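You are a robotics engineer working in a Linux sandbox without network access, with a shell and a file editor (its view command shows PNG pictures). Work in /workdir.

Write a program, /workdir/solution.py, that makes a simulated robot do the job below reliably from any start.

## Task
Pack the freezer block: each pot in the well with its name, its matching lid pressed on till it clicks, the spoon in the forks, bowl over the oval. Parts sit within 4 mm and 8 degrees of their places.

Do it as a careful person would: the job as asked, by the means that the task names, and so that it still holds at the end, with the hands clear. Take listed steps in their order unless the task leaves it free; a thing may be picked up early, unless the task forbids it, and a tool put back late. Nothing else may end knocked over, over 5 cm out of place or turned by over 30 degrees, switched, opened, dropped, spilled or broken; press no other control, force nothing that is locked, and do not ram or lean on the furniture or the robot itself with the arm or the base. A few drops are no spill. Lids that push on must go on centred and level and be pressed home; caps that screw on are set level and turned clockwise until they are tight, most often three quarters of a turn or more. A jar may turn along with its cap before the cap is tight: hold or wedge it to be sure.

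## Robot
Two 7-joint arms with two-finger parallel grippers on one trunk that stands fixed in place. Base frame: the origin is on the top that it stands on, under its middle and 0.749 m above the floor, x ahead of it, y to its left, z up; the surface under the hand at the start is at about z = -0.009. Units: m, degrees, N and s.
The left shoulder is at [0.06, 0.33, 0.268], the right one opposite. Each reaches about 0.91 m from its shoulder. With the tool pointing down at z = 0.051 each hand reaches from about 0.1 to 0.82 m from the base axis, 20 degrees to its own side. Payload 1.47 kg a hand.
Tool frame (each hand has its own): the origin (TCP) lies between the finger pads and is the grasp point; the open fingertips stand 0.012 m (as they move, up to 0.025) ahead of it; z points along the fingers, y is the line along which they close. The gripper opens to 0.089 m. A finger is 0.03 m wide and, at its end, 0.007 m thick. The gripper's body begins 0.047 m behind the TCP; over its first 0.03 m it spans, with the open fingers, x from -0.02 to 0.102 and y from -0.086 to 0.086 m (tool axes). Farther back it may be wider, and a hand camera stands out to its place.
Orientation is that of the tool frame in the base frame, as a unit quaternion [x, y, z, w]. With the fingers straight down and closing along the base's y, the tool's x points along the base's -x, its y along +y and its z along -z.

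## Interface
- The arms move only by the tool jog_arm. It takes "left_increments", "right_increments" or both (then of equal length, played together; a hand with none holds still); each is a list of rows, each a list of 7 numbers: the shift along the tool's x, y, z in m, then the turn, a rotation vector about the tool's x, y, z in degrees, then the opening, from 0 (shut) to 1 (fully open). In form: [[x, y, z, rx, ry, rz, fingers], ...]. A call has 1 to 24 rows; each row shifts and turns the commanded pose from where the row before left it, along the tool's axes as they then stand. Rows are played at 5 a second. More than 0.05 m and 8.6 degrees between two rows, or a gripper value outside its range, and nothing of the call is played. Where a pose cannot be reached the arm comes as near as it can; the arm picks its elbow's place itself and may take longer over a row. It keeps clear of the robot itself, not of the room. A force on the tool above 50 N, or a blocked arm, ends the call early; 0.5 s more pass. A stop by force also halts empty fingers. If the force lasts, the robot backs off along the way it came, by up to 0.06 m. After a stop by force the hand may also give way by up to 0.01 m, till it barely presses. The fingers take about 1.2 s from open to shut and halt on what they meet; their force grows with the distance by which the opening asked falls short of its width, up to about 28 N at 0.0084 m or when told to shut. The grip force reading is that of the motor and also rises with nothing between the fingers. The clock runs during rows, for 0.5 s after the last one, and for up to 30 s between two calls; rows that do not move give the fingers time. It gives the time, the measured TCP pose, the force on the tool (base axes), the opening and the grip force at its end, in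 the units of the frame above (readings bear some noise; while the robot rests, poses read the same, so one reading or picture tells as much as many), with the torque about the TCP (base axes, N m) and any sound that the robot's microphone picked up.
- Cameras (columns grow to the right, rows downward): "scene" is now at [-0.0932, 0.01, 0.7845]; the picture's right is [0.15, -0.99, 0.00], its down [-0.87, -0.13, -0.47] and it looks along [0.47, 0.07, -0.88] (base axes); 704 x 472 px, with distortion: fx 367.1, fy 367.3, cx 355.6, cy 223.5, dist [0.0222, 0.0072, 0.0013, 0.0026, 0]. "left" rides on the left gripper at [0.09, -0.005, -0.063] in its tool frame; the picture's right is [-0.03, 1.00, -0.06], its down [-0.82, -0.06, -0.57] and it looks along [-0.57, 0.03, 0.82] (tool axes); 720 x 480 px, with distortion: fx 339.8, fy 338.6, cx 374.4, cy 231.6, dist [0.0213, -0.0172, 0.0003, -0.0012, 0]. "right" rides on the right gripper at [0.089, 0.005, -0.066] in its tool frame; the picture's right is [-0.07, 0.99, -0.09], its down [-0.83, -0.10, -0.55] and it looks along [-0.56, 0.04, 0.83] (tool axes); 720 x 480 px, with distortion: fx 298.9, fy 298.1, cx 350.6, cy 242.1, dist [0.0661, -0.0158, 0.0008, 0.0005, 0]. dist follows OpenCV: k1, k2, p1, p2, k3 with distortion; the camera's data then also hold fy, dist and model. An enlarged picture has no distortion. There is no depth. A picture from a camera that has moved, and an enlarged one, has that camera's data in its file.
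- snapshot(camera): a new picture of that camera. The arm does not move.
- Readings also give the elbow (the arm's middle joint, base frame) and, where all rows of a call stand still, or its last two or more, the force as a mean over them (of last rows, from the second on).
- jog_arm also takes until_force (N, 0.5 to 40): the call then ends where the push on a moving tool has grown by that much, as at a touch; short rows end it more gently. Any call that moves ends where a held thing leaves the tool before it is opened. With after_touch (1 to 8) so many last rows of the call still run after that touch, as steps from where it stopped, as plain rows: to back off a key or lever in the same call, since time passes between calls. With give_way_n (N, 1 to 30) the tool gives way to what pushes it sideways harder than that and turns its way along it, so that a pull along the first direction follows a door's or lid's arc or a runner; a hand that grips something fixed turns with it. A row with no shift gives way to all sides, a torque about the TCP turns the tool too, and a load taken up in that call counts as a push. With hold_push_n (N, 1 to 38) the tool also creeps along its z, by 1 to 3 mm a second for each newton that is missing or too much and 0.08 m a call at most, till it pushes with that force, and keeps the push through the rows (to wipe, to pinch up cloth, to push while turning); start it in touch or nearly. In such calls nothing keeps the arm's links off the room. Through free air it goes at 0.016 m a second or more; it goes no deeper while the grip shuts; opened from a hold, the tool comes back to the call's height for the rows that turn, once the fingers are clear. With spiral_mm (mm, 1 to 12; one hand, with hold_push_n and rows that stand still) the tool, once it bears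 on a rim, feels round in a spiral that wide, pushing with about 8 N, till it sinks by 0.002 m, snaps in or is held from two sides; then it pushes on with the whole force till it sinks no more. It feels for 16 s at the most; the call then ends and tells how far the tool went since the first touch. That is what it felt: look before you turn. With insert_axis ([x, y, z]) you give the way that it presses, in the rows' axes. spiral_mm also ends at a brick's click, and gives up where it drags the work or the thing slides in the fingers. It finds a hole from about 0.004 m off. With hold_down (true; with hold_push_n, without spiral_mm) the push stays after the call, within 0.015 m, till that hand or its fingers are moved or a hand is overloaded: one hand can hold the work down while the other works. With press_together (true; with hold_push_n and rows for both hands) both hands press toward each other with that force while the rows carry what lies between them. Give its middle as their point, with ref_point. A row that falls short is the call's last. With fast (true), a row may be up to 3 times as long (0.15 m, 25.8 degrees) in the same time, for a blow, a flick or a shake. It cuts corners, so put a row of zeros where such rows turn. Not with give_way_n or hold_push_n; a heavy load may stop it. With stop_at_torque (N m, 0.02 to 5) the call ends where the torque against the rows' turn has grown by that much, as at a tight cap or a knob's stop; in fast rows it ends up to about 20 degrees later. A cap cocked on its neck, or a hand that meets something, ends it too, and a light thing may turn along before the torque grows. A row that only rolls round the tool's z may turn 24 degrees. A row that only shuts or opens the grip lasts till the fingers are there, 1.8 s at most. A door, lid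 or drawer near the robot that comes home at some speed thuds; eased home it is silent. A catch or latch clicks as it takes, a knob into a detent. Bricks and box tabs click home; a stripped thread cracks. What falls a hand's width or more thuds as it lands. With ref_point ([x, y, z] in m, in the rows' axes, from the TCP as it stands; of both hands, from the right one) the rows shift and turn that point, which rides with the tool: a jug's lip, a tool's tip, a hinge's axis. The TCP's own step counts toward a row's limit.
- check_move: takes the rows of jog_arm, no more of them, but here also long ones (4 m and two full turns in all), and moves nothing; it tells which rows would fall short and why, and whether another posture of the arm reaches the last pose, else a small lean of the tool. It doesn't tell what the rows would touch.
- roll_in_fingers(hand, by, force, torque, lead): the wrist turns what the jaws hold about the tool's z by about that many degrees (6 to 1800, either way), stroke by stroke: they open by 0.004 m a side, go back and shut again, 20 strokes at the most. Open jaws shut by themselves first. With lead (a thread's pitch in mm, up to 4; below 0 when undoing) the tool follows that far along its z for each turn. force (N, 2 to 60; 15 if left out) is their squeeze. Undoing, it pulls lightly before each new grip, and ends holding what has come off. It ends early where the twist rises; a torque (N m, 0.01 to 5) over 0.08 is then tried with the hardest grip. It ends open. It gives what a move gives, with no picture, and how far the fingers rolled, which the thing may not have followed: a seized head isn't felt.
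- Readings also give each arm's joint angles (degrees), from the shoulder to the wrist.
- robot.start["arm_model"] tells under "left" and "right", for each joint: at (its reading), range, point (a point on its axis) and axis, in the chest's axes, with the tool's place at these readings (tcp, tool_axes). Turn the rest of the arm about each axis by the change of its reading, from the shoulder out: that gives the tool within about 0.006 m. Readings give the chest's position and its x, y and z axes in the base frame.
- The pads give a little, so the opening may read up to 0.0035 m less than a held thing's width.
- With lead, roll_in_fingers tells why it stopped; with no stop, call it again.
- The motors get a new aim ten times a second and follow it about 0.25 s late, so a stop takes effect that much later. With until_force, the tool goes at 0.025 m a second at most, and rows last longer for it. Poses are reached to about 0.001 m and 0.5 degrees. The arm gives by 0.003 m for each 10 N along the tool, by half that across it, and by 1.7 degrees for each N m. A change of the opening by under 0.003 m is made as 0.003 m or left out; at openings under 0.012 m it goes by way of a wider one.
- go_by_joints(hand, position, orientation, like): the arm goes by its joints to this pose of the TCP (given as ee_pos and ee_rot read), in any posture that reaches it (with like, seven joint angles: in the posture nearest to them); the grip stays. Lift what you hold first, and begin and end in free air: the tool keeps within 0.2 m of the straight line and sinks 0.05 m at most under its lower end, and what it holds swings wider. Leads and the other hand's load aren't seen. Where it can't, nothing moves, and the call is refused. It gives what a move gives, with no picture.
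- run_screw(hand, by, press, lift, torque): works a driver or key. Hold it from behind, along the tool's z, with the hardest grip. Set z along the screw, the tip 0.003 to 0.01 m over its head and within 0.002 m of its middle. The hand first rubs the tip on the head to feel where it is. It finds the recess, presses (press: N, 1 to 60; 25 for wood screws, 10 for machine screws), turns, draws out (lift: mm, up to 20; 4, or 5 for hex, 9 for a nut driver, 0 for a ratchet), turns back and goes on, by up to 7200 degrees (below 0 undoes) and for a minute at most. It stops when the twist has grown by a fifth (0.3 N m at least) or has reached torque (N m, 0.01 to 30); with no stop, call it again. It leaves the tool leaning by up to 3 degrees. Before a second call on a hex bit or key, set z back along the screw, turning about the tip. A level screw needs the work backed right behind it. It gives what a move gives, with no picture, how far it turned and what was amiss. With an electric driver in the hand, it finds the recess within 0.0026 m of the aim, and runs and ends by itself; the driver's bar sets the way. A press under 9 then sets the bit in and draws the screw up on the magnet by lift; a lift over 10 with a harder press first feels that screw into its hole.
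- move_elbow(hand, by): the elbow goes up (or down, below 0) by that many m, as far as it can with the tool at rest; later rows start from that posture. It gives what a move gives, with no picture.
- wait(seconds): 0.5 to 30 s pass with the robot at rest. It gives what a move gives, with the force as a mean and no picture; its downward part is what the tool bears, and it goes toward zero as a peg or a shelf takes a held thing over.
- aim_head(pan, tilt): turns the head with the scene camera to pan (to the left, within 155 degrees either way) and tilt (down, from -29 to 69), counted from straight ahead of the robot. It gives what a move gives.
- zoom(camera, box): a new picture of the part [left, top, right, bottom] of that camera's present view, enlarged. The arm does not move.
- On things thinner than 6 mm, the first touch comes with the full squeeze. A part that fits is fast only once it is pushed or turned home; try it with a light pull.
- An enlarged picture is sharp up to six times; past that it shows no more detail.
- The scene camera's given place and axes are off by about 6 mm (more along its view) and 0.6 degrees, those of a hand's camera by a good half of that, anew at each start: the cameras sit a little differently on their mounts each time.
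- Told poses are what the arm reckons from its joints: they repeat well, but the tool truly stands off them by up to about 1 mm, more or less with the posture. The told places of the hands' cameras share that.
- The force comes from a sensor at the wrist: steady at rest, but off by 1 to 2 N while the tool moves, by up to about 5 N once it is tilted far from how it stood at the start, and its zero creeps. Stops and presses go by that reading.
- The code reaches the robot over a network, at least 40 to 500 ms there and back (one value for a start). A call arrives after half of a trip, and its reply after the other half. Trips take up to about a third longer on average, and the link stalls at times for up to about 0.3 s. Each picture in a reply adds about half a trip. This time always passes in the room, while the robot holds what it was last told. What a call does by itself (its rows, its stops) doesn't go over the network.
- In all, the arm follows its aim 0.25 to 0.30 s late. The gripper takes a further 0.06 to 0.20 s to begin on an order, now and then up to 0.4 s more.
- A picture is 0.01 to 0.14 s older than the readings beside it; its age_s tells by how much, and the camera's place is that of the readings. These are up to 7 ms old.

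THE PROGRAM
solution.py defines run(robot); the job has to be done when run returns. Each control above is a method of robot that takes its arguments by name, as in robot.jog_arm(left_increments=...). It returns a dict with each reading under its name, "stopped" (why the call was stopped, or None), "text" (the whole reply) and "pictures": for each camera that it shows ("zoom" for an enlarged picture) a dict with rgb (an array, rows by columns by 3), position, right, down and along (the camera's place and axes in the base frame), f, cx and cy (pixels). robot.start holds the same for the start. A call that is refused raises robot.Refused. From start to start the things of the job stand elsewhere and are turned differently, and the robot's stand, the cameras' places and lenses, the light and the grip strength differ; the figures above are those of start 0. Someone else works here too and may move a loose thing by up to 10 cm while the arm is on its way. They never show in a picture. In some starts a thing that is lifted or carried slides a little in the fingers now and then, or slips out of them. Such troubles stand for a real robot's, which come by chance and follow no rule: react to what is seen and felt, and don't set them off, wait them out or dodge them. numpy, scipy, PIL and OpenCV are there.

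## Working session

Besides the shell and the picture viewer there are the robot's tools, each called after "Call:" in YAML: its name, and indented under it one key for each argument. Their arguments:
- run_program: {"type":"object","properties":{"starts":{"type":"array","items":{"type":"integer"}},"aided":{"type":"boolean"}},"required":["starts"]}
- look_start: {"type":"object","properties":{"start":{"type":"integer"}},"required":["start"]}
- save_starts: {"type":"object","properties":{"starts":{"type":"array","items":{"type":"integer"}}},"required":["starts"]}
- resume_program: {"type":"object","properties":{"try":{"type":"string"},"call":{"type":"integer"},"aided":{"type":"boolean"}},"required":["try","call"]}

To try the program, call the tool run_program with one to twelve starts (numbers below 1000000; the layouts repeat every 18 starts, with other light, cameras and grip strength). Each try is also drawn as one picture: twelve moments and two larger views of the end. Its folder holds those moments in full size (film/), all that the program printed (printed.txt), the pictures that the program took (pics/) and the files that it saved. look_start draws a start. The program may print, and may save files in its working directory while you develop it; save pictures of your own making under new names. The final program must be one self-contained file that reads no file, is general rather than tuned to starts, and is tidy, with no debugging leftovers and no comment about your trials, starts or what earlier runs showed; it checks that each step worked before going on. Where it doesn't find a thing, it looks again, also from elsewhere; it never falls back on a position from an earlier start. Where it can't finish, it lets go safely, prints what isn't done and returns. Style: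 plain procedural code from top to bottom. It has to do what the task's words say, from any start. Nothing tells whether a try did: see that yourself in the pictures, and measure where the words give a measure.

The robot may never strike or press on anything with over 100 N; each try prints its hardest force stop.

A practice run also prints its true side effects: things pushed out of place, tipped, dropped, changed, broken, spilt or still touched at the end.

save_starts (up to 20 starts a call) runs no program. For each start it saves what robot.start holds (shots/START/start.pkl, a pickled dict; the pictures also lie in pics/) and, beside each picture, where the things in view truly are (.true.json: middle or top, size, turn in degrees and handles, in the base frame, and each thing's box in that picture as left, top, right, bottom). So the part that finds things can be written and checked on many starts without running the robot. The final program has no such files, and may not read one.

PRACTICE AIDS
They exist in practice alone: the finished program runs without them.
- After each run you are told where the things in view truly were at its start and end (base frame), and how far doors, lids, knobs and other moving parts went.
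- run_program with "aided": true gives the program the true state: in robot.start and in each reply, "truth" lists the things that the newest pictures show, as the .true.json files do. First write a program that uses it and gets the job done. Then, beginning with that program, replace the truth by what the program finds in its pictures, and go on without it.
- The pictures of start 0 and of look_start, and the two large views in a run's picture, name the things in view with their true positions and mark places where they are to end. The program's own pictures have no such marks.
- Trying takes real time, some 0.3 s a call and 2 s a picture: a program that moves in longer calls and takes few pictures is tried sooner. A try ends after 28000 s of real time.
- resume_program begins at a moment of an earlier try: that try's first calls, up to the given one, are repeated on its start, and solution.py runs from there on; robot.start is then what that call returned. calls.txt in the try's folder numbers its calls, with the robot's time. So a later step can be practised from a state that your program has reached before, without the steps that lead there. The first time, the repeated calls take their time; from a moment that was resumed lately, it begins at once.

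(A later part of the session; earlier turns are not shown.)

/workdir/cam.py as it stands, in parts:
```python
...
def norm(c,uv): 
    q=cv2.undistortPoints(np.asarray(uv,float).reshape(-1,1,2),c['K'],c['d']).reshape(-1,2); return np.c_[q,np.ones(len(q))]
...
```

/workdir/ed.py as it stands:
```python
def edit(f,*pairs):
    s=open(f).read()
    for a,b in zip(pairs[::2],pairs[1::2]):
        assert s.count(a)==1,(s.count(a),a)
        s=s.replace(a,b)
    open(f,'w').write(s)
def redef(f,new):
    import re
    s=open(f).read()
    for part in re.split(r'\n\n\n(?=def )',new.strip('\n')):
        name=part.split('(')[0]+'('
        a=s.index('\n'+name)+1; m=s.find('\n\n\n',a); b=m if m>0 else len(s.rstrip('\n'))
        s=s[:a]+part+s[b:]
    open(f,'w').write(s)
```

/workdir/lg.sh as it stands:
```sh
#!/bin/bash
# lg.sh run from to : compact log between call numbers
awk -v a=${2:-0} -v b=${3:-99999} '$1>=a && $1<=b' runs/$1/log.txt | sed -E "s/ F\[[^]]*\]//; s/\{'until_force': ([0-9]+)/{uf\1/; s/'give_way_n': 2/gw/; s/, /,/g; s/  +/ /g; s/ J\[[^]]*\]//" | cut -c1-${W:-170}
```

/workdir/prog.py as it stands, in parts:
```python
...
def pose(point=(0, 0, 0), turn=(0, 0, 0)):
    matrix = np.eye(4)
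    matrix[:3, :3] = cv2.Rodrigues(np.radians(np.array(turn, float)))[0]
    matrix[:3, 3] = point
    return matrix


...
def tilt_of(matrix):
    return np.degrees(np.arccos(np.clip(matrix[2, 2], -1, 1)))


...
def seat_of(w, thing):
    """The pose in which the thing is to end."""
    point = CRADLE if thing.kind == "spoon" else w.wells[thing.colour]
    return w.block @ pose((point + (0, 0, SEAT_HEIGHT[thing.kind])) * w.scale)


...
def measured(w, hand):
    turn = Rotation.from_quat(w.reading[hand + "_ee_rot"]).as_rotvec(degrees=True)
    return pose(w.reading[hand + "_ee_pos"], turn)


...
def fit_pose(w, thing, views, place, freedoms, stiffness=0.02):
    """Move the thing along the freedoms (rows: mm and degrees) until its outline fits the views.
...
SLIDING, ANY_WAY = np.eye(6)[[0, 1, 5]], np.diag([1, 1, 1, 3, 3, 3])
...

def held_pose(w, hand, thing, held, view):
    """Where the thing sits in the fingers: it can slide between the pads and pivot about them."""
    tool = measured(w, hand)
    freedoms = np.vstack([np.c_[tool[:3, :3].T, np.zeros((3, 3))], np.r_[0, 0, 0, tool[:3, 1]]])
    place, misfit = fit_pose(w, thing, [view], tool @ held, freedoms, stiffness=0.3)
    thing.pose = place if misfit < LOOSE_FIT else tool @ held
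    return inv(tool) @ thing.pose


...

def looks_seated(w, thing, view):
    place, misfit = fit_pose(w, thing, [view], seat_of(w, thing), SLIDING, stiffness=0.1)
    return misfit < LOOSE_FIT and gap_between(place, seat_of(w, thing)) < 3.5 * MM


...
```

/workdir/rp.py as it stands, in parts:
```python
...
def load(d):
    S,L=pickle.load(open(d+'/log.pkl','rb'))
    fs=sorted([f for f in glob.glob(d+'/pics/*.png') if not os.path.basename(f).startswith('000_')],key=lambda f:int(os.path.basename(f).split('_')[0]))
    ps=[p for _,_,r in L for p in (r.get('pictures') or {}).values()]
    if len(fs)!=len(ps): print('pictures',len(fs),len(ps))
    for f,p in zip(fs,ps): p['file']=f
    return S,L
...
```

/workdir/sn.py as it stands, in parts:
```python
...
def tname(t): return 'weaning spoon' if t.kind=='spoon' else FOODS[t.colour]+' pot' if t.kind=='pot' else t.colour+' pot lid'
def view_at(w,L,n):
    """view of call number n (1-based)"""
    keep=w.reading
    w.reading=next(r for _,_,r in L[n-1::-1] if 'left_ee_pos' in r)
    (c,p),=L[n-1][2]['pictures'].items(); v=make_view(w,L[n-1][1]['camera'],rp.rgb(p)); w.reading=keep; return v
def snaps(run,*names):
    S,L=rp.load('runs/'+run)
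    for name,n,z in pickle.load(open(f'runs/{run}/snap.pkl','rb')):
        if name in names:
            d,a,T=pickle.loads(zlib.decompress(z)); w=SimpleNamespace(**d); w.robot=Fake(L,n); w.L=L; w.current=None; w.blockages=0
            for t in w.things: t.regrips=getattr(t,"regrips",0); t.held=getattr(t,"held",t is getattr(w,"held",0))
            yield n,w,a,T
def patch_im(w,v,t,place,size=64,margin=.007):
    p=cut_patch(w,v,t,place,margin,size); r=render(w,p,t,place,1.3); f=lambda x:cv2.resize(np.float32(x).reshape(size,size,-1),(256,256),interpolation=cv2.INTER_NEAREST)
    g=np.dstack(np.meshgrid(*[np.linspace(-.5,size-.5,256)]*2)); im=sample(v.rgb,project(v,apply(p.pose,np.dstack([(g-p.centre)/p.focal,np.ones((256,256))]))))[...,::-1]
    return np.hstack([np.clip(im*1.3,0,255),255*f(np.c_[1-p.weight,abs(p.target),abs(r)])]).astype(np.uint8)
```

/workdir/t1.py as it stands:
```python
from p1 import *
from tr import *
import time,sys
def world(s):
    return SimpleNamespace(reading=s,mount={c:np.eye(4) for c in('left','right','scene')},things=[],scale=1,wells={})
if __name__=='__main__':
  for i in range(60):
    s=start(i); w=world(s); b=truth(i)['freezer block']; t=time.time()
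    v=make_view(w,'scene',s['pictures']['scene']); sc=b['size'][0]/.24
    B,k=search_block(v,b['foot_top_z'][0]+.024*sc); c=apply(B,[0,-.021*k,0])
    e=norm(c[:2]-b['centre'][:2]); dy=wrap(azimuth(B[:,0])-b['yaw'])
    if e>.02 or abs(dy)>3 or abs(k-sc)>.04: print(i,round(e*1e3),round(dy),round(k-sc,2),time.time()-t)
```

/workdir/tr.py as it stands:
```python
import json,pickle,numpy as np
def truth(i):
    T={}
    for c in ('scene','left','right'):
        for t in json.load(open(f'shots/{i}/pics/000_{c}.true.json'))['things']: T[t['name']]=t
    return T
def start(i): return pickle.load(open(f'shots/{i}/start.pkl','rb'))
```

```bash
cd /workdir && for s in 4 7; do echo == $s; W=160 ./lg.sh 021_start$s | grep -E 'PLAN|FAILED|INSPECT|STOP|REFUSED|SWING|MOVED|CHECK|HEARD [^s]|DRIFT' | head -70; done; for s in 8 2 6 10; do echo == $s; W=160 ./lg.sh 021_start$s | grep -E 'FAILED|INSPECT|STOP|REFUSED|SWING|MOVED|HEARD [^s]|DRIFT' | head -20; done
```

```text
== 4
79 87s PLAN pea pot ('left',[7.89,0.38,0.05,2.11,0.0,0.0,0.0])
98 117s PLAN tomato pot ('right',[71.82,0.56,0.04,-101.82,0.0,-20.0,0.0])
101 119s MOVED ['tomato pot [235.5,266.6,16.8] tilt 0.0 err [-3.5,-0.4,-0.2] truetilt 0']
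105 124s PLAN tomato pot ('right',[69.7,0.64,0.05,-69.7,0.0,-10.0,-0.0])
124 152s PLAN carrot pot ('left',[-21.39,0.58,0.05,1.39,0.0,0.0,-0.0])
136 170s STOP stopped in row 5 (left hand): it sank and bears again,or is held from two sides; the commanded pose is now the measured one
143 179s PLAN beetroot pot ('left',[-6.12,0.53,0.05,-3.88,0.0,-0.0,0.0])
161 207s PLAN pumpkin pot ('left',[3.13,0.26,0.04,-23.13,-0.0,-20.0,-0.0])
181 237s PLAN lentil pot ('right',[66.11,0.61,0.05,3.89,0.0,0.0,0.0])
204 293s PLAN pea lid ('left',[-55.86,0.6,0.02,15.86,0.0,0.0,-0.0])
229 332s PLAN tomato lid ('right',[32.41,0.63,0.02,-2.41,0.0,0.0,-0.0])
253 368s PLAN carrot lid ('right',[21.13,0.46,0.02,-1.13,0.0,0.0,0.0])
279 411s PLAN beetroot lid ('left',[-12.96,0.34,0.02,2.96,0.0,-0.0,0.0])
287 421s STOP stopped in row 12 (left hand): the held thing left the tool; the commanded pose is now the measured one
296 435s INSPECT True beetroot lid [402.8,111.8,-1.5] tilt 0.0 TUMBLED err [-0.2,-0.2,-0.5] truetilt 0 0.05
306 457s PLAN beetroot lid ('right',[52.19,0.56,0.02,-2.19,0.0,0.0,-0.0])
332 496s PLAN pumpkin lid ('left',[-72.74,0.64,0.02,-7.26,0.0,-0.0,0.0])
357 539s PLAN lentil lid ('left',[-47.78,0.5,0.02,27.78,0.0,0.0,-0.0])
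408 603s INSPECT False lentil lid ? 1.0
426 620s INSPECT False lentil lid ? 0.41
440 634s SWING FAILED [57.05,0.58,0.16,-84.57,0.0,22.0,-0.0] left [492.6,737.3,176.9] w88.8
442 638s INSPECT False lentil lid ? 0.31
457 655s INSPECT False lentil lid ? 0.54
469 664s SWING FAILED [78.4,0.49,0.18,109.99,-0.0,-8.0,0.0] left [215.5,811.1,177.1] w88.8
474 670s INSPECT False lentil lid ? 0.54
474 670s FAILED lentil lid ?
479 678s PLAN spoon ('right',[-19.22,0.3,0.02,9.21,0.0,0.0,-0.0])
494 699s PLAN spoon ('right',[-22.08,0.28,0.02,121.1,0.0,0.0,0.0])
509 715s PLAN spoon ('right',[-20.75,0.28,0.02,119.61,0.0,0.0,0.0])
524 732s PLAN spoon ('right',[-19.18,0.28,0.02,118.07,0.0,0.0,0.0])
539 748s PLAN spoon ('right',[-17.48,0.28,0.02,116.34,0.0,0.0,0.0])
554 765s PLAN spoon ('right',[-15.39,0.28,0.02,114.45,0.0,0.0,0.0])
569 781s PLAN spoon ('right',[-12.58,0.28,0.02,111.42,0.0,0.0,-0.0])
584 798s PLAN spoon ('right',[-9.63,0.28,0.02,108.1,0.0,0.0,0.0])
599 815s PLAN spoon ('right',[-6.82,0.28,0.02,105.47,0.0,0.0,0.0])
618 841s CHECK ['lentil lid']
635 855s INSPECT True lentil lid [178.4,-46.3,41.9] tilt 41.5 TUMBLED err [0.4,-0.3,-0.1] truetilt 42 0.52
635 855s PLAN lentil lid None
635 855s FAILED lentil lid [178.4,-46.3,41.9] tilt 41.5 err [0.4,-0.3,-0.1] truetilt 42
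639 861s CHECK ['lentil lid']
639 861s PLAN lentil lid None
639 861s FAILED lentil lid [178.4,-46.3,41.9] tilt 41.5 err [0.4,-0.3,-0.1] truetilt 42
641 861s CHECK ['lentil lid']
== 7
69 80s PLAN pea pot ('left',[-31.57,0.48,0.04,1.57,0.0,-0.0,0.0])
89 112s PLAN tomato pot ('right',[72.82,0.55,0.04,-2.82,0.0,0.0,0.0])
97 124s STOP stopped in row 21 (right hand): the held thing left the tool; the commanded pose is now the measured one
108 142s INSPECT True tomato pot [295.6,-163.1,40.5] tilt 0.8 TUMBLED err [0.6,-0.1,1.5] truetilt 0 0.56
110 150s PLAN tomato pot ('left',[-64.46,0.55,0.07,4.46,0.0,-0.0,0.0])
130 175s PLAN carrot pot ('right',[66.05,0.47,0.04,-16.05,-0.0,-10.0,-0.0])
150 208s PLAN beetroot pot ('left',[-65.48,0.33,0.04,55.48,0.0,-10.0,0.0])
169 235s PLAN pumpkin pot ('right',[44.9,0.45,0.04,-4.9,0.0,0.0,-0.0])
188 264s PLAN lentil pot ('left',[-21.68,0.38,0.04,1.68,0.0,0.0,-0.0])
191 266s MOVED ['lentil pot [455.9,220.4,15.8] tilt 0.0 err [-0.1,0.4,0.8] truetilt 0']
195 272s PLAN lentil pot ('left',[-15.47,0.41,0.04,25.47,0.0,0.0,0.0])
208 291s STOP stopped in row 5 (left hand): it sank and bears again,or is held from two sides; the commanded pose is now the measured one
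215 300s PLAN pea lid ('left',[-49.65,0.59,0.02,9.65,0.0,10.0,-0.0])
241 340s PLAN tomato lid ('right',[-21.59,0.4,0.02,1.59,-0.0,-10.0,-0.0])
267 378s PLAN carrot lid ('right',[-44.16,0.49,0.02,4.16,-0.0,-10.0,-0.0])
291 414s PLAN beetroot lid ('right',[0.6,0.58,0.02,-30.6,0.0,-20.0,0.0])
321 460s INSPECT True beetroot lid [166.6,-207.3,46.9] tilt 0.0 TUMBLED err [-0.4,-1.3,-0.1] truetilt 0 2.16
324 469s PLAN beetroot lid ('left',[-70.11,0.54,0.07,90.11,0.0,-20.0,-0.0])
346 500s INSPECT True beetroot lid [175.2,41.0,-1.2] tilt 0.0 TUMBLED err [0.2,0.0,0.8] truetilt 0 0.03
358 522s PLAN beetroot lid ('left',[-64.0,0.34,0.02,34.0,0.0,-10.0,0.0])
385 558s INSPECT True beetroot lid [166.2,-207.9,46.9] tilt 0.0 TUMBLED err [-0.8,-0.9,-0.1] truetilt 0 5.94
388 567s PLAN beetroot lid ('left',[-70.12,0.54,0.07,90.12,0.0,-20.0,-0.0])
410 598s INSPECT True beetroot lid [174.4,40.4,-1.2] tilt 0.0 TUMBLED err [0.4,0.4,0.8] truetilt 0 0.03
422 621s PLAN beetroot lid ('left',[-64.17,0.34,0.02,34.17,0.0,-10.0,0.0])
449 660s INSPECT True beetroot lid [166.7,-207.8,46.9] tilt 0.0 TUMBLED err [-0.3,-0.8,-0.1] truetilt 0 0.92
452 668s PLAN beetroot lid ('left',[-70.12,0.54,0.07,90.12,0.0,-20.0,-0.0])
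474 699s INSPECT True beetroot lid [176.3,40.8,-1.2] tilt 0.0 TUMBLED err [0.3,-0.2,0.8] truetilt 0 0.03
486 721s PLAN beetroot lid ('left',[-63.87,0.35,0.02,33.87,0.0,-10.0,0.0])
513 758s INSPECT True beetroot lid [167.3,-207.2,48.0] tilt 178.1 TUMBLED err [0.3,-0.2,1.0] truetilt 0 0.85
516 765s PLAN beetroot lid ('left',[-53.68,0.56,0.07,-106.32,0.0,70.0,-0.0])
533 793s INSPECT True beetroot lid [166.4,-208.2,46.9] tilt 0.0 TUMBLED err [-0.6,-1.2,-0.1] truetilt 0 0.83
536 803s PLAN beetroot lid ('left',[-70.13,0.54,0.07,90.13,0.0,-20.0,-0.0])
558 833s INSPECT True beetroot lid [175.2,39.3,-1.2] tilt 0.0 TUMBLED err [0.2,0.3,0.8] truetilt 0 0.03
570 856s PLAN beetroot lid ('left',[-64.13,0.35,0.02,34.13,0.0,-10.0,0.0])
584 873s FAILED beetroot lid [166.8,-206.5,46.9] tilt 0.0 err [-0.2,0.5,-0.1] truetilt 0
589 882s PLAN pumpkin lid ('right',[-52.58,0.26,0.02,2.58,-0.0,-20.0,-0.0])
614 919s PLAN lentil lid ('right',[-10.43,0.6,0.02,0.43,0.0,-10.0,0.0])
640 959s PLAN spoon ('right',[-27.63,0.5,0.02,-25.69,-0.0,0.0,-0.0])
681 1007s CHECK ['beetroot pot','beetroot lid']
696 1033s INSPECT False beetroot pot ? 1.55
720 1058s FAILED beetroot pot ?
724 1064s CHECK ['beetroot pot','beetroot lid']
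745 1086s FAILED beetroot pot ?
749 1092s CHECK ['beetroot pot','beetroot lid']
== 8
== 2
70 76s STOP stopped in row 5 (left hand): it sank and bears again,or is held from two sides; the commanded pose is now the measured one
89 104s STOP stopped in row 5 (left hand): it sank and bears again,or is held from two sides; the commanded pose is now the measured one
108 136s STOP stopped in row 5 (left hand): it sank and bears again,or is held from two sides; the commanded pose is now the measured one
127 160s STOP stopped in row 5 (left hand): it sank and bears again,or is held from two sides; the commanded pose is now the measured one
164 215s STOP stopped in row 5 (left hand): it sank and bears again,or is held from two sides; the commanded pose is now the measured one
== 6
165 247s STOP stopped in row 5 (left hand): it sank and bears again,or is held from two sides; the commanded pose is now the measured one
== 10
109 165s MOVED ['carrot pot [314.2,211.4,22.0] tilt 0.0 err [-0.8,-0.6,0.0] truetilt 0']
182 311s STOP stopped in row 5 (left hand): it sank and bears again,or is held from two sides; the commanded pose is now the measured one
```

```bash
cd /workdir && W=170 ./lg.sh 021_start4 357 410 | grep -v sight; echo; W=170 ./lg.sh 021_start7 291 324; W=170 ./lg.sh 021_start7 584 589
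```

```text
357 539s PLAN lentil lid ('left',[-47.78,0.5,0.02,27.78,0.0,0.0,-0.0])
358 539s track lentil lid [394.7,-38.4,-1.5] tilt 0.0 err [-0.3,-0.4,-0.5] truetilt 0 0.05
360 542s track lentil lid [395.3,-38.4,-1.5] tilt 0.0 err [0.3,-0.4,-0.5] truetilt 0 0.06
361 545s move True {uf6} left [395.1,-38.4,15.6] w68.4 off [-0.2,-0.0,-0.4]
362 546s pick True left [395.1,-38.3,15.7] w56.0
366 551s held [-1.4,-1.1,22.9] change [-1.6,-1.0,5.7] 14.2 lentil lid [209.9,-60.0,65.0] tilt 14.2 err [-0.1,2.0,-6.0] truetilt 0 0.37
366 551s block True [241.4,29.0,17.8] -81.3
367 553s move True {uf8} left [215.6,-68.2,82.9] w56.0 off [-0.1,-0.5,0.3]
368 555s move False {uf9,gw} left [216.2,-68.2,70.3] w56.0 off [0.5,-0.3,3.2]
368 555s insert True off seat [0.5,-0.5,-1.8]
371 558s block True [241.2,29.1,17.8] -81.33
371 558s looks False [-1.1,3.4,0.0] lentil lid [210.6,-62.5,50.3] tilt 0.0 err [6.6,-6.5,-2.7] truetilt 18 0.35
376 564s block True [241.2,30.0,17.8] -81.31
376 564s looks False [-5.6,6.8,0.0] lentil lid [210.7,-61.6,50.3] tilt 0.0 err [6.7,-5.6,-2.7] truetilt 18 0.24
378 564s block True [242.2,30.0,17.8] -81.28
378 564s looks False [-6.7,4.1,0.0] lentil lid [211.7,-61.7,50.3] tilt 0.0 err [7.7,-5.7,-2.7] truetilt 18 0.2
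380 564s block True [243.3,26.8,17.8] -81.33
380 564s looks False [-5.0,4.7,0.0] lentil lid [212.7,-64.8,50.3] tilt 0.0 err [8.7,-8.8,-2.7] truetilt 18 0.22
384 570s block True [242.2,28.7,17.8] -81.3
384 570s looks False [-7.2,6.3,0.0] lentil lid [211.7,-62.9,50.3] tilt 0.0 err [7.7,-6.9,-2.7] truetilt 18 0.15
390 577s block True [242.4,30.1,17.8] -81.32
390 577s looks False [-7.2,6.2,0.0] lentil lid [211.8,-61.5,50.3] tilt 0.0 err [7.8,-5.5,-2.7] truetilt 18 0.15
395 583s block True [241.6,32.2,17.8] -81.12
395 583s looks False [0.0,0.0,0.0] lentil lid [211.4,-59.5,50.3] tilt 0.0 err [7.4,-3.5,-2.7] truetilt 18 1.0
398 585s block False [241.6,32.2,17.8] -81.12
408 603s block True [241.8,29.5,17.8] -81.26
408 603s INSPECT False lentil lid ? 1.0

291 414s PLAN beetroot lid ('right',[0.6,0.58,0.02,-30.6,0.0,-20.0,0.0])
292 414s track beetroot lid [568.4,-283.0,-1.2] tilt 0.0 err [0.4,0.0,0.8] truetilt 0 0.02
294 416s track beetroot lid [568.4,-282.8,-1.2] tilt 0.0 err [0.4,0.2,0.8] truetilt 0 0.02
295 418s move True {uf6} right [566.4,-281.2,22.0] w64.5 off [0.5,0.2,0.5]
296 420s pick True right [566.4,-281.2,22.1] w51.2
301 428s held [10.3,0.4,20.0] change [-0.1,0.0,-1.0] 0.6 beetroot lid [165.9,-206.4,73.1] tilt 0.7 err [0.9,0.6,1.1] truetilt 0 0.02
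301 428s block True [256.6,-215.1,16.8] 147.09
302 429s move True {uf8} right [164.6,-207.1,79.9] w51.2 off [0.1,0.1,0.7]
303 431s move False {uf9,gw} right [164.8,-207.1,70.8] w51.2 off [0.3,0.1,6.6]
303 431s insert True off seat [0.3,0.1,1.6]
306 434s block True [256.5,-214.8,16.8] 147.04
306 434s looks True [-1.1,-0.9,0.0] beetroot lid [167.2,-205.7,46.9] tilt 0.0 err [0.2,0.3,-0.1] truetilt 0 0.09
306 434s touch 0.014 None inf
306 434s press False False
321 460s block True [256.6,-215.6,16.8] 147.08
321 460s INSPECT True beetroot lid [166.6,-207.3,46.9] tilt 0.0 TUMBLED err [-0.4,-1.3,-0.1] truetilt 0 2.16
321 460s touch 0.014 None inf
321 460s press False False
324 469s PLAN beetroot lid ('left',[-70.11,0.54,0.07,90.11,0.0,-20.0,-0.0])
584 873s block True [256.1,-215.5,16.8] 147.12
584 873s looks True [-1.5,-1.5,0.0] beetroot lid [166.8,-206.5,46.9] tilt 0.0 err [-0.2,0.5,-0.1] truetilt 0 0.09
584 873s FAILED beetroot lid [166.8,-206.5,46.9] tilt 0.0 err [-0.2,0.5,-0.1] truetilt 0
589 882s PLAN pumpkin lid ('right',[-52.58,0.26,0.02,2.58,-0.0,-20.0,-0.0])
```

```bash
cd /workdir && cat > t8.py <<'E'
from sn import *
run='021_start4'
ims=[]
for n,w,a,T in snaps(run,'held_pose'):
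    if n!=366: continue
    hand,t,held,_=a; v=view_at(w,w.L,n); tool=measured(w,hand)
    print(t.tint,abs(t.tint),np.angle(t.tint,deg=True))
    ims.append(patch_im(w,v,t,tool@held,32,.018)); ims.append(patch_im(w,v,t,tool@held))
    full=np.clip(v.rgb[...,::-1],0,255).astype(np.uint8)
im=np.vstack(ims)
cv2.imwrite('v/a.png',np.hstack([cv2.resize(full,(768,512)),im]))
E
python3 t8.py
```

```text
(0.23872271652157123+0.09783609906887597j) 0.2579930961565704 22.285365747354422
```

View /workdir/v/a.png

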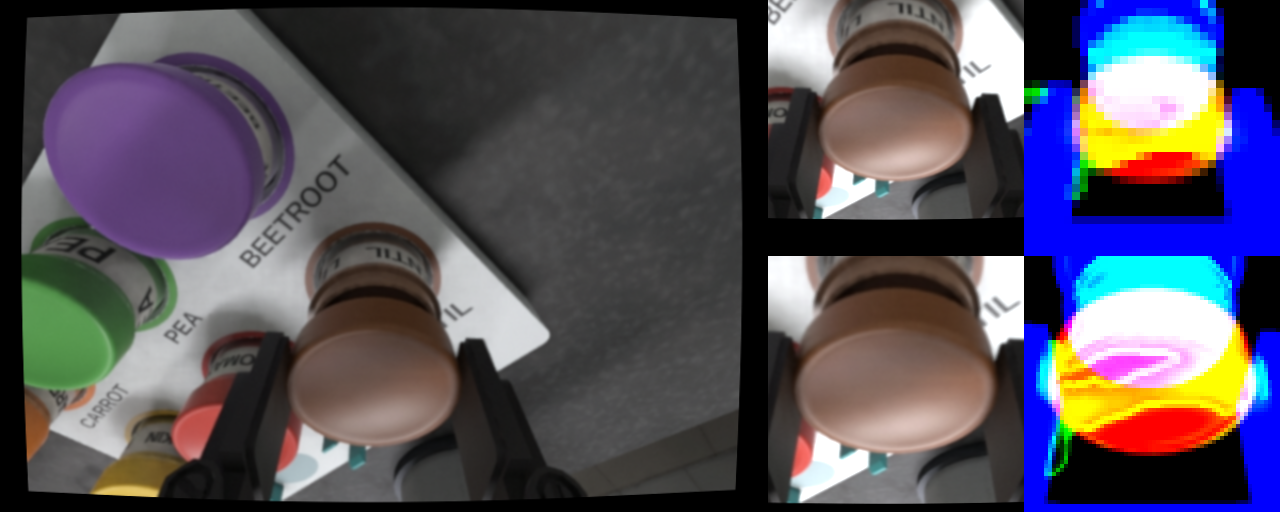

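```bash
cd /workdir && cat t4.py; echo ------; cat t5.py; echo -----; cat rp.py; nproc; ls runs | tr '\n' ' '; df -h . | tail -1
```

```text
from prog import *
from tr import *
exec(open('ik.py').read())
s=start(0)
def fk(h,q):
    m=s['arm_model'][h]; T=np.eye(4)
    for a,p,ax,x in zip(m['at'],m['point'],m['axis'],q): T=T@pose(p,np.array(ax)*(x-a))@pose(-np.array(p))
    E=pose(m['tcp']); E[:3,:3]=np.array(m['tool_axes']).T
    return pose(s['chest position'])@T@E
if __name__=='__main__':
  rng=np.random.default_rng(0); import time
  for i in range(24):
    h=('left','right')[i%2]; p=(rng.uniform(-90,90),rng.uniform(.2,.68),rng.uniform(.03,.3),rng.uniform(-150,150),0,rng.choice([0,-25,20,45,70]),0)
    t=from_polar(h,*p); t0=time.time(); P=posture(h,t); dt=time.time()-t0; f=fk(h,P.joints)
    print(h,np.round(p,2)[[0,1,2,3,5]],P.joints.round(),round(P.span,2),round(gap_between(t,f)*1e3,1),turn_between(t,f).round(1),round(dt*1e3,2))
------
from prog import *
from tr import *
from t1 import world
for l in range(18):
    out=[]
    for i in range(l,60,18):
        s=start(i); w=world(s); w.table=0; w.edge_counts=np.zeros((360,120))
        for c in w.mount: note_table_edges(w,make_view(w,c,s['pictures'][c]))
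        place_walls(w); a=azimuth(w.walls[0].T); o=np.argsort(a); n=[w.edge_counts[round(a[k])%360,round(w.walls[1][k]*100)] for k in range(3)]
        out.append('%3d '%a[0]+' '.join('%.2f/%d'%(w.walls[1][k],n[k]) for k in o))
    print(l,' | '.join(out))
-----
import pickle,glob,cv2,numpy as np,re,os
def load(d):
    S,L=pickle.load(open(d+'/log.pkl','rb'))
    fs=sorted([f for f in glob.glob(d+'/pics/*.png') if not os.path.basename(f).startswith('000_')],key=lambda f:int(os.path.basename(f).split('_')[0]))
    ps=[p for _,_,r in L for p in (r.get('pictures') or {}).values()]
    if len(fs)!=len(ps): print('pictures',len(fs),len(ps))
    for f,p in zip(fs,ps): p['file']=f
    return S,L
def rgb(p): return dict(p,rgb=cv2.imread(p['file'])[...,::-1].copy())
2
002_start1 003_start0 004_start0 005_start0 006_start0 007_start18 008_start18 009_start13 010_start13 013_start13 014_start18 015_start13 016_start0 016_start11 016_start13 017_start11 018_start0 018_start11 018_start4 018_start5 018_start8 018_start9 019_start4 020_start1 020_start3 020_start8 021_start10 021_start2 021_start4 021_start6 021_start7 021_start8 /dev/vda        252G  3.9G   78G   5% /
```

```bash
cd /workdir && cat > bench_make.py <<'E'
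from sn import *
import sys,os
os.makedirs('bench',exist_ok=True)
for run in sys.argv[1:]:
    out=[]
    for name in ('held_pose','track','looks_seated'):
        for n,w,a,T in snaps(run,name):
            k=n+1 if name=='track' else n
            if name=='looks_seated':
                while not w.L[k-1][2].get('pictures'): k-=1
            if not w.L[k-1][2].get('pictures'): continue
            v=view_at(w,w.L,k); T.update({x['name']:x for x in w.L[k-1][2].get('truth',[])})
            t=a[0] if name=='looks_seated' else a[1]
            if tname(t) not in T: continue
            v.rgb=np.float16(v.rgb); v.hidden=np.uint8(v.hidden)
            d={x:y for x,y in vars(w).items() if x not in('robot','L','edge_counts','bare')}
            out.append((name,n,d,a,v,T[tname(t)]))
    pickle.dump(out,open(f'bench/{run}.pkl','wb')); print(run,len(out))
E
cat > bench.py <<'E'
from sn import *
import sys,glob,os
from multiprocessing import Pool
def cases(f):
    for name,n,d,a,v,T in pickle.load(open(f,'rb')):
        v.rgb=np.float32(v.rgb); v.hidden=np.float32(v.hidden); yield name,n,SimpleNamespace(**d),a,v,T
def one(name,w,a,v):
    if name=='held_pose':
        hand,t,held,_=a; tool=measured(w,hand); start=tool@held
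        fr=np.vstack([np.c_[tool[:3, :3].T, np.zeros((3, 3))], np.r_[0, 0, 0, tool[:3, 1]]])
        return t,start,fit_pose(w,t,[v],start,fr,stiffness=.3)
    if name=='track':
        t=a[1]; return t,t.pose,fit_pose(w,t,[v],t.pose,SLIDING if t.kind=='spoon' or abs(t.pose[2,2])<.9 else SLIDING[:2])
    t=a[0]; return t,seat_of(w,t),fit_pose(w,t,[v],seat_of(w,t),SLIDING,stiffness=.1)
def do(f):
    cv2.setNumThreads(1); R=[]
    for name,n,w,a,v,T in cases(f):
        t,start,(p,m)=one(name,w,a,v)
        R.append((os.path.basename(f)[:-4],n,name,t.kind,t.colour,m,(p[:3,3]-T['centre'])*1e3,tilt_of(p)-T['tilt'],norm(start[:3,3]-T['centre'])*1e3,v.camera))
    return R
def report(R):
    for name in ('held_pose','track','looks_seated'):
        for kind in ('pot','lid','spoon'):
            S=[r for r in R if r[2]==name and r[3]==kind and r[8]<(15 if name!='looks_seated' else 3.5)]
            m=np.array([r[5] for r in S]); e=np.array([norm(r[6]) for r in S]); ti=np.abs([r[7] for r in S])
            print(name,kind,len(S),'misfit',np.percentile(m,[50,90,98,100]),'err',np.percentile(e,[50,90,98,100]),'tilt',np.percentile(ti,[50,90,100]))
if __name__=='__main__':
    R=sum(Pool(2).map(do,sorted(glob.glob('bench/*.pkl'))),[]); pickle.dump(R,open(sys.argv[1],'wb')); report(R)
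E
export OMP_NUM_THREADS=1 OPENBLAS_NUM_THREADS=1
(python3 bench_make.py 016_start0 016_start11 016_start13 018_start0 018_start11 018_start4 018_start5 018_start9 & python3 bench_make.py 021_start10 021_start2 021_start4 021_start6 021_start7 021_start8 020_start1 020_start3; wait) 2>&1 | tail -20; time python3 bench.py b0.pkl
```

```text
021_start10 61
021_start2 59
021_start4 107
021_start6 59
021_start7 109
021_start8 59
020_start1 80
020_start3 91
016_start0 141
016_start11 62
016_start13 109
018_start0 63
018_start11 59
018_start4 194
018_start5 59
018_start9 59
held_pose pot 136 misfit [0.04 0.1  0.29 0.32] err [ 1.36  2.77  7.49 11.21] tilt [  0.71   3.99 178.99]
held_pose lid 135 misfit [0.03 0.13 0.26 0.37] err [1.22 2.22 4.41 6.31] tilt [  0.75 178.62 179.86]
held_pose spoon 79 misfit [0.25 0.71 0.95 1.84] err [ 7.62 16.86 17.32 17.82] tilt [  3.21  88.91 179.61]
track pot 254 misfit [0.05 0.12 0.5  0.51] err [1.16 2.86 4.34 5.81] tilt [  0.   9. 180.]
track lid 253 misfit [0.03 0.1  0.24 0.48] err [1.   2.08 9.12 9.82] tilt [  0. 180. 180.]
track spoon 179 misfit [0.08 0.17 0.19 0.27] err [1.32 2.7  3.77 3.98] tilt [  0.   166.89 180.  ]
looks_seated pot 113 misfit [0.06 0.09 0.9  1.55] err [0.9  1.61 2.82 8.09] tilt [0. 0. 0.]
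looks_seated lid 173 misfit [0.1  0.13 0.15 0.28] err [1.22 2.38 2.86 3.15] tilt [0. 0. 0.]
looks_seated spoon 33 misfit [0.08 0.11 0.61 0.61] err [ 0.93  1.9   8.38 19.81] tilt [0. 0. 0.]
real	0m44.124s
user	1m9.232s
sys	0m4.236s
```

```bash
cd /workdir && export OMP_NUM_THREADS=1 OPENBLAS_NUM_THREADS=1 && python3 - <<'E'
from ed import *
edit('bench_make.py',"T.update({x['name']:x for x in w.L[k-1][2].get('truth',[])})","T={x['name']:x for x in w.L[k-1][2].get('truth',[])}",
"            v.rgb=np.float16","            if abs(tilt_of(t.pose)-T[tname(t)]['tilt'])>60: continue\n            v.rgb=np.float16")
E
(python3 bench_make.py 016_start0 016_start11 016_start13 018_start0 018_start11 018_start4 018_start5 018_start9 & python3 bench_make.py 021_start10 021_start2 021_start4 021_start6 021_start7 021_start8 020_start1 020_start3; wait) >/dev/null 2>&1; python3 bench.py b0.pkl
cat > worst.py <<'E'
from bench import *
R=pickle.load(open(sys.argv[1],'rb')); key=eval('lambda r:'+sys.argv[2]); N=int(sys.argv[3])
S=sorted(R,key=key,reverse=True); seen=set(); ims=[]
for r in S:
    if (r[0],r[2],r[3],r[4]) in seen: continue
    seen.add((r[0],r[2],r[3],r[4]))
    for name,n,w,a,v,T in cases(f'bench/{r[0]}.pkl'):
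        t=a[0] if name=='looks_seated' else a[1]
        if (n,name,t.kind,t.colour)==r[1:5]:
            t,start,(p,m)=one(name,w,a,v); ims.append(patch_im(w,v,t,p,96 if t.kind=='spoon' else 64)); print(*r[:5],round(m,2),(p[:3,3]-T['centre'])*1e3,round(tilt_of(p)-T['tilt'],1),'starterr',round(r[8],1))
    if len(ims)==N: break
ims+=[ims[0]*0]*(-len(ims)%3)
cv2.imwrite('v/a.png',cv2.resize(np.vstack([np.hstack(ims[i:i+3]) for i in range(0,len(ims),3)]),None,fx=.8,fy=.8,interpolation=cv2.INTER_AREA))
E
python3 worst.py b0.pkl "(r[3]!='spoon')*(r[2]!='looks_seated')*(r[8]<15)*norm(r[6])" 15; W=170 ./lg.sh 021_start4 479 510
```

```text
held_pose pot 130 misfit [0.04 0.09 0.21 0.32] err [ 1.34  2.57  6.75 11.21] tilt [ 0.68  2.11 13.23]
held_pose lid 107 misfit [0.03 0.07 0.23 0.37] err [1.21 1.92 2.73 6.31] tilt [ 0.54  1.54 15.04]
held_pose spoon 66 misfit [0.3  0.71 0.74 1.84] err [ 8.21 16.86 17.38 17.82] tilt [ 1.94  4.67 59.94]
track pot 242 misfit [0.05 0.11 0.5  0.51] err [1.13 2.79 4.27 5.81] tilt [ 0.    7.42 10.85]
track lid 210 misfit [0.03 0.08 0.11 0.32] err [0.91 1.68 2.2  3.58] tilt [0.   0.   3.15]
track spoon 134 misfit [0.08 0.18 0.19 0.27] err [1.06 2.84 3.85 3.98] tilt [ 0.    0.   12.56]
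looks_seated pot 113 misfit [0.06 0.09 0.9  1.55] err [0.9  1.61 2.82 8.09] tilt [0. 0. 0.]
looks_seated lid 173 misfit [0.1  0.13 0.15 0.28] err [1.22 2.38 2.86 3.15] tilt [0. 0. 0.]
looks_seated spoon 33 misfit [0.08 0.11 0.61 0.61] err [ 0.93  1.9   8.38 19.81] tilt [0. 0. 0.]
020_start3 304 held_pose pot red 0.22 [ 2.78  3.41 10.31] 11.0 starterr 9.1
016_start0 154 held_pose pot green 0.06 [4.33 4.58 5.84] 8.0 starterr 3.1
016_start0 316 held_pose pot orange 0.06 [3.37 4.03 4.7 ] 6.8 starterr 2.9
020_start1 85 held_pose pot green 0.32 [-0.59  1.06 -6.42] 13.2 starterr 6.5
021_start4 366 held_pose lid brown 0.37 [-0.11  1.99 -5.98] 14.1 starterr 0.7
016_start11 284 track pot brown 0.08 [-4.34 -3.85 -0.24] 9.2 starterr 4.9
020_start1 198 held_pose pot red 0.3 [-0.09 -0.14 -5.74] 13.0 starterr 5.7
018_start4 330 held_pose lid brown 0.35 [-0.27  1.09 -5.54] 15.0 starterr 0.9
016_start11 138 track pot red 0.09 [-1.19 -4.79 -0.37] 9.5 starterr 3.8
016_start0 88 track pot green 0.1 [-4.24  2.1  -0.4 ] 10.5 starterr 4.0
020_start3 161 track pot green 0.42 [ 3.68 -1.94 -1.27] 4.9 starterr 1.4
016_start0 394 track pot purple 0.12 [-1.91 -3.29  0.29] 10.8 starterr 3.7
016_start11 88 track pot green 0.11 [-1.9   3.1   0.16] 10.7 starterr 1.9
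020_start1 98 track pot green 0.28 [ 3.53 -0.5   0.58] 3.0 starterr 0.8
016_start0 235 track pot red 0.08 [-2.08  2.87 -0.6 ] 8.6 starterr 3.3
479 678s PLAN spoon ('right',[-19.22,0.3,0.02,9.21,0.0,0.0,-0.0])
480 678s track spoon [321.4,-426.6,-0.4] tilt 0.0 err [0.4,0.4,-0.4] truetilt 0 yawerr 0.1 0.09
482 680s track spoon [319.8,-425.6,-0.4] tilt 0.0 err [-1.2,1.4,-0.4] truetilt 0 yawerr 0.1 0.14
483 683s move True {uf6} right [346.0,-429.8,19.2] w27.2 off [-0.3,0.4,-0.0]
484 684s pick True right [346.0,-429.7,19.2] w15.2
488 688s held [-26.4,-0.4,20.7] change [0.2,-0.9,1.1] 1.3 spoon [319.0,-410.5,12.0] tilt 1.4 err [0.0,1.5,-2.0] truetilt 0 yawerr -0.1 0.2
489 690s move False {uf4} right [323.3,-436.5,19.0] w15.2 off [0.8,-0.4,9.8]
494 699s PLAN spoon ('right',[-22.08,0.28,0.02,121.1,0.0,0.0,0.0])
495 699s track spoon [319.5,-412.4,-0.4] tilt 0.0 err [0.5,-0.4,-0.4] truetilt 0 yawerr -0.3 0.09
497 701s track spoon [319.2,-412.0,-0.4] tilt 0.0 err [0.2,0.0,-0.4] truetilt 0 yawerr -0.1 0.04
498 704s move True {uf6} right [323.3,-438.4,19.1] w27.2 off [0.0,0.1,-0.1]
499 706s pick True right [323.3,-438.4,19.1] w15.2
503 708s held [27.3,-0.6,19.3] change [0.6,-0.6,-0.2] 0.0 spoon [319.1,-403.2,12.9] tilt 0.0 err [-0.9,0.8,-0.1] truetilt 0 yawerr -0.0 0.06
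504 710s move False {uf4} right [324.3,-430.2,18.9] w15.2 off [0.2,0.2,9.8]
509 715s PLAN spoon ('right',[-20.75,0.28,0.02,119.61,0.0,0.0,0.0])
510 715s track spoon [320.2,-404.0,-0.4] tilt 0.0 err [0.2,-0.0,-0.4] truetilt 0 yawerr -0.3 0.1
```

View /workdir/v/a.png

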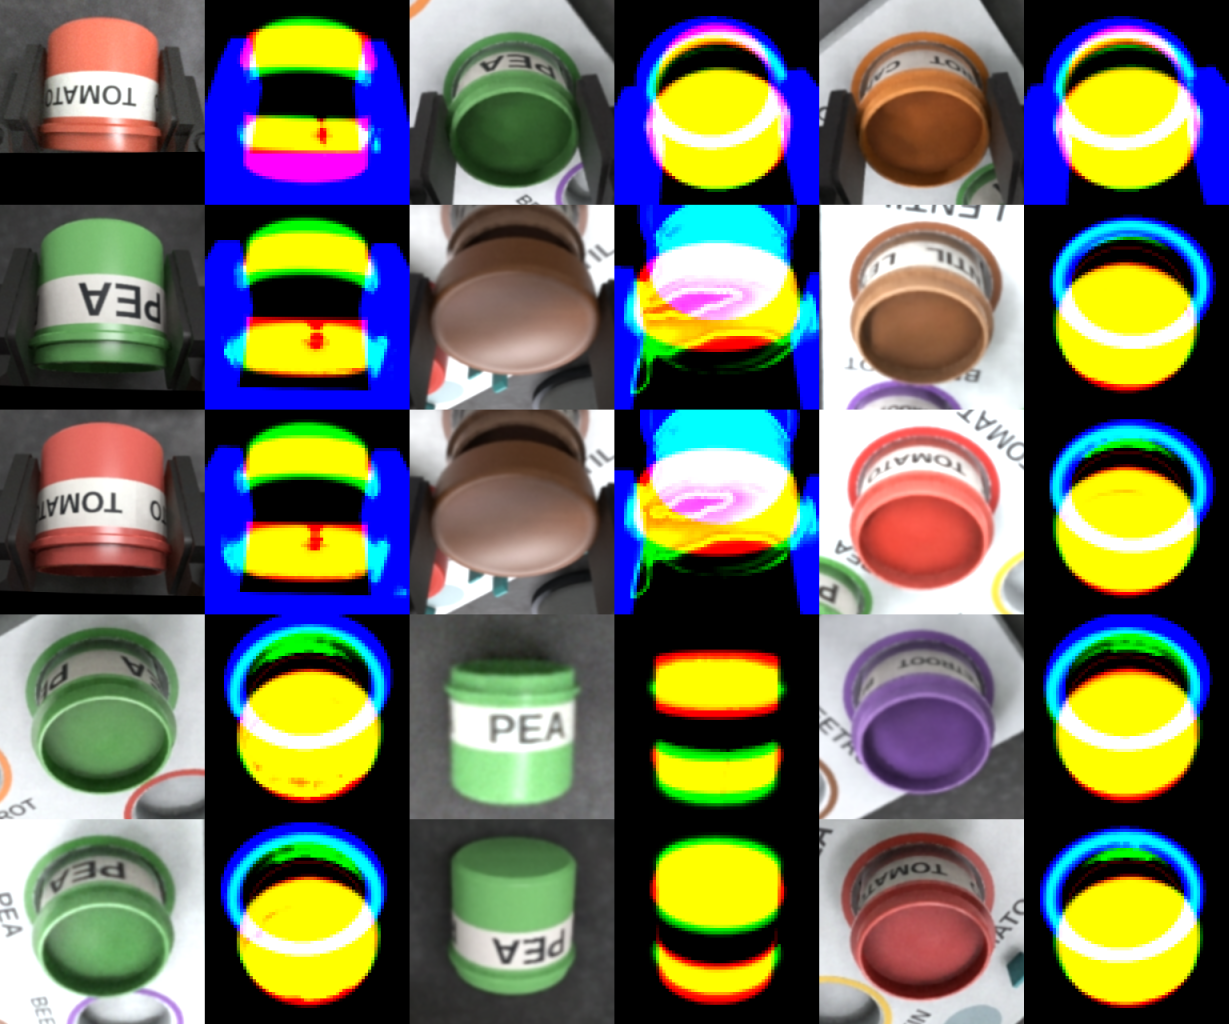

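```bash
cd /workdir && export OMP_NUM_THREADS=1 OPENBLAS_NUM_THREADS=1 && python3 worst.py b0.pkl "(r[3]=='spoon')*(r[2]=='held_pose')*norm(r[6])" 15
```

```text
018_start4 693 held_pose spoon pink 0.73 [-4.31 14.36 -9.64] 3.6 starterr 2.5
018_start9 315 held_pose spoon pink 0.54 [-5.07 12.4  -6.45] 2.9 starterr 0.8
020_start3 542 held_pose spoon pink 0.59 [-11.31   6.44  -0.96] 59.9 starterr 2.1
020_start1 388 held_pose spoon pink 1.84 [ 0.05  0.74 10.28] 59.8 starterr 0.9
018_start11 337 held_pose spoon pink 0.13 [-0.   -0.08  3.74] 1.7 starterr 1.6
018_start0 367 held_pose spoon pink 0.14 [ 0.51  2.97 -0.19] 1.2 starterr 3.6
018_start5 337 held_pose spoon pink 0.04 [-0.76  0.8   2.31] 0.2 starterr 1.0
021_start4 488 held_pose spoon pink 0.2 [ 0.02  1.48 -1.96] 1.4 starterr 2.0
021_start7 650 held_pose spoon pink 0.05 [ 0.55 -0.26  2.36] 0.6 starterr 0.6
021_start10 351 held_pose spoon pink 0.03 [0.21 0.57 1.75] 0.6 starterr 1.0
021_start2 333 held_pose spoon pink 0.05 [ 1.03 -1.3   0.48] 0.4 starterr 1.7
021_start8 356 held_pose spoon pink 0.04 [0.36 0.72 1.23] 0.7 starterr 1.2
021_start6 332 held_pose spoon pink 0.08 [-0.37 -0.27  0.76] 0.4 starterr 1.3
016_start0 969 held_pose spoon pink 0.14 [ 0.21  0.45 -0.15] -0.6 starterr 2.4
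016_start0 69 held_pose pot green 0.09 [-0.75  0.15 -0.41] 0.1 starterr 0.3
```

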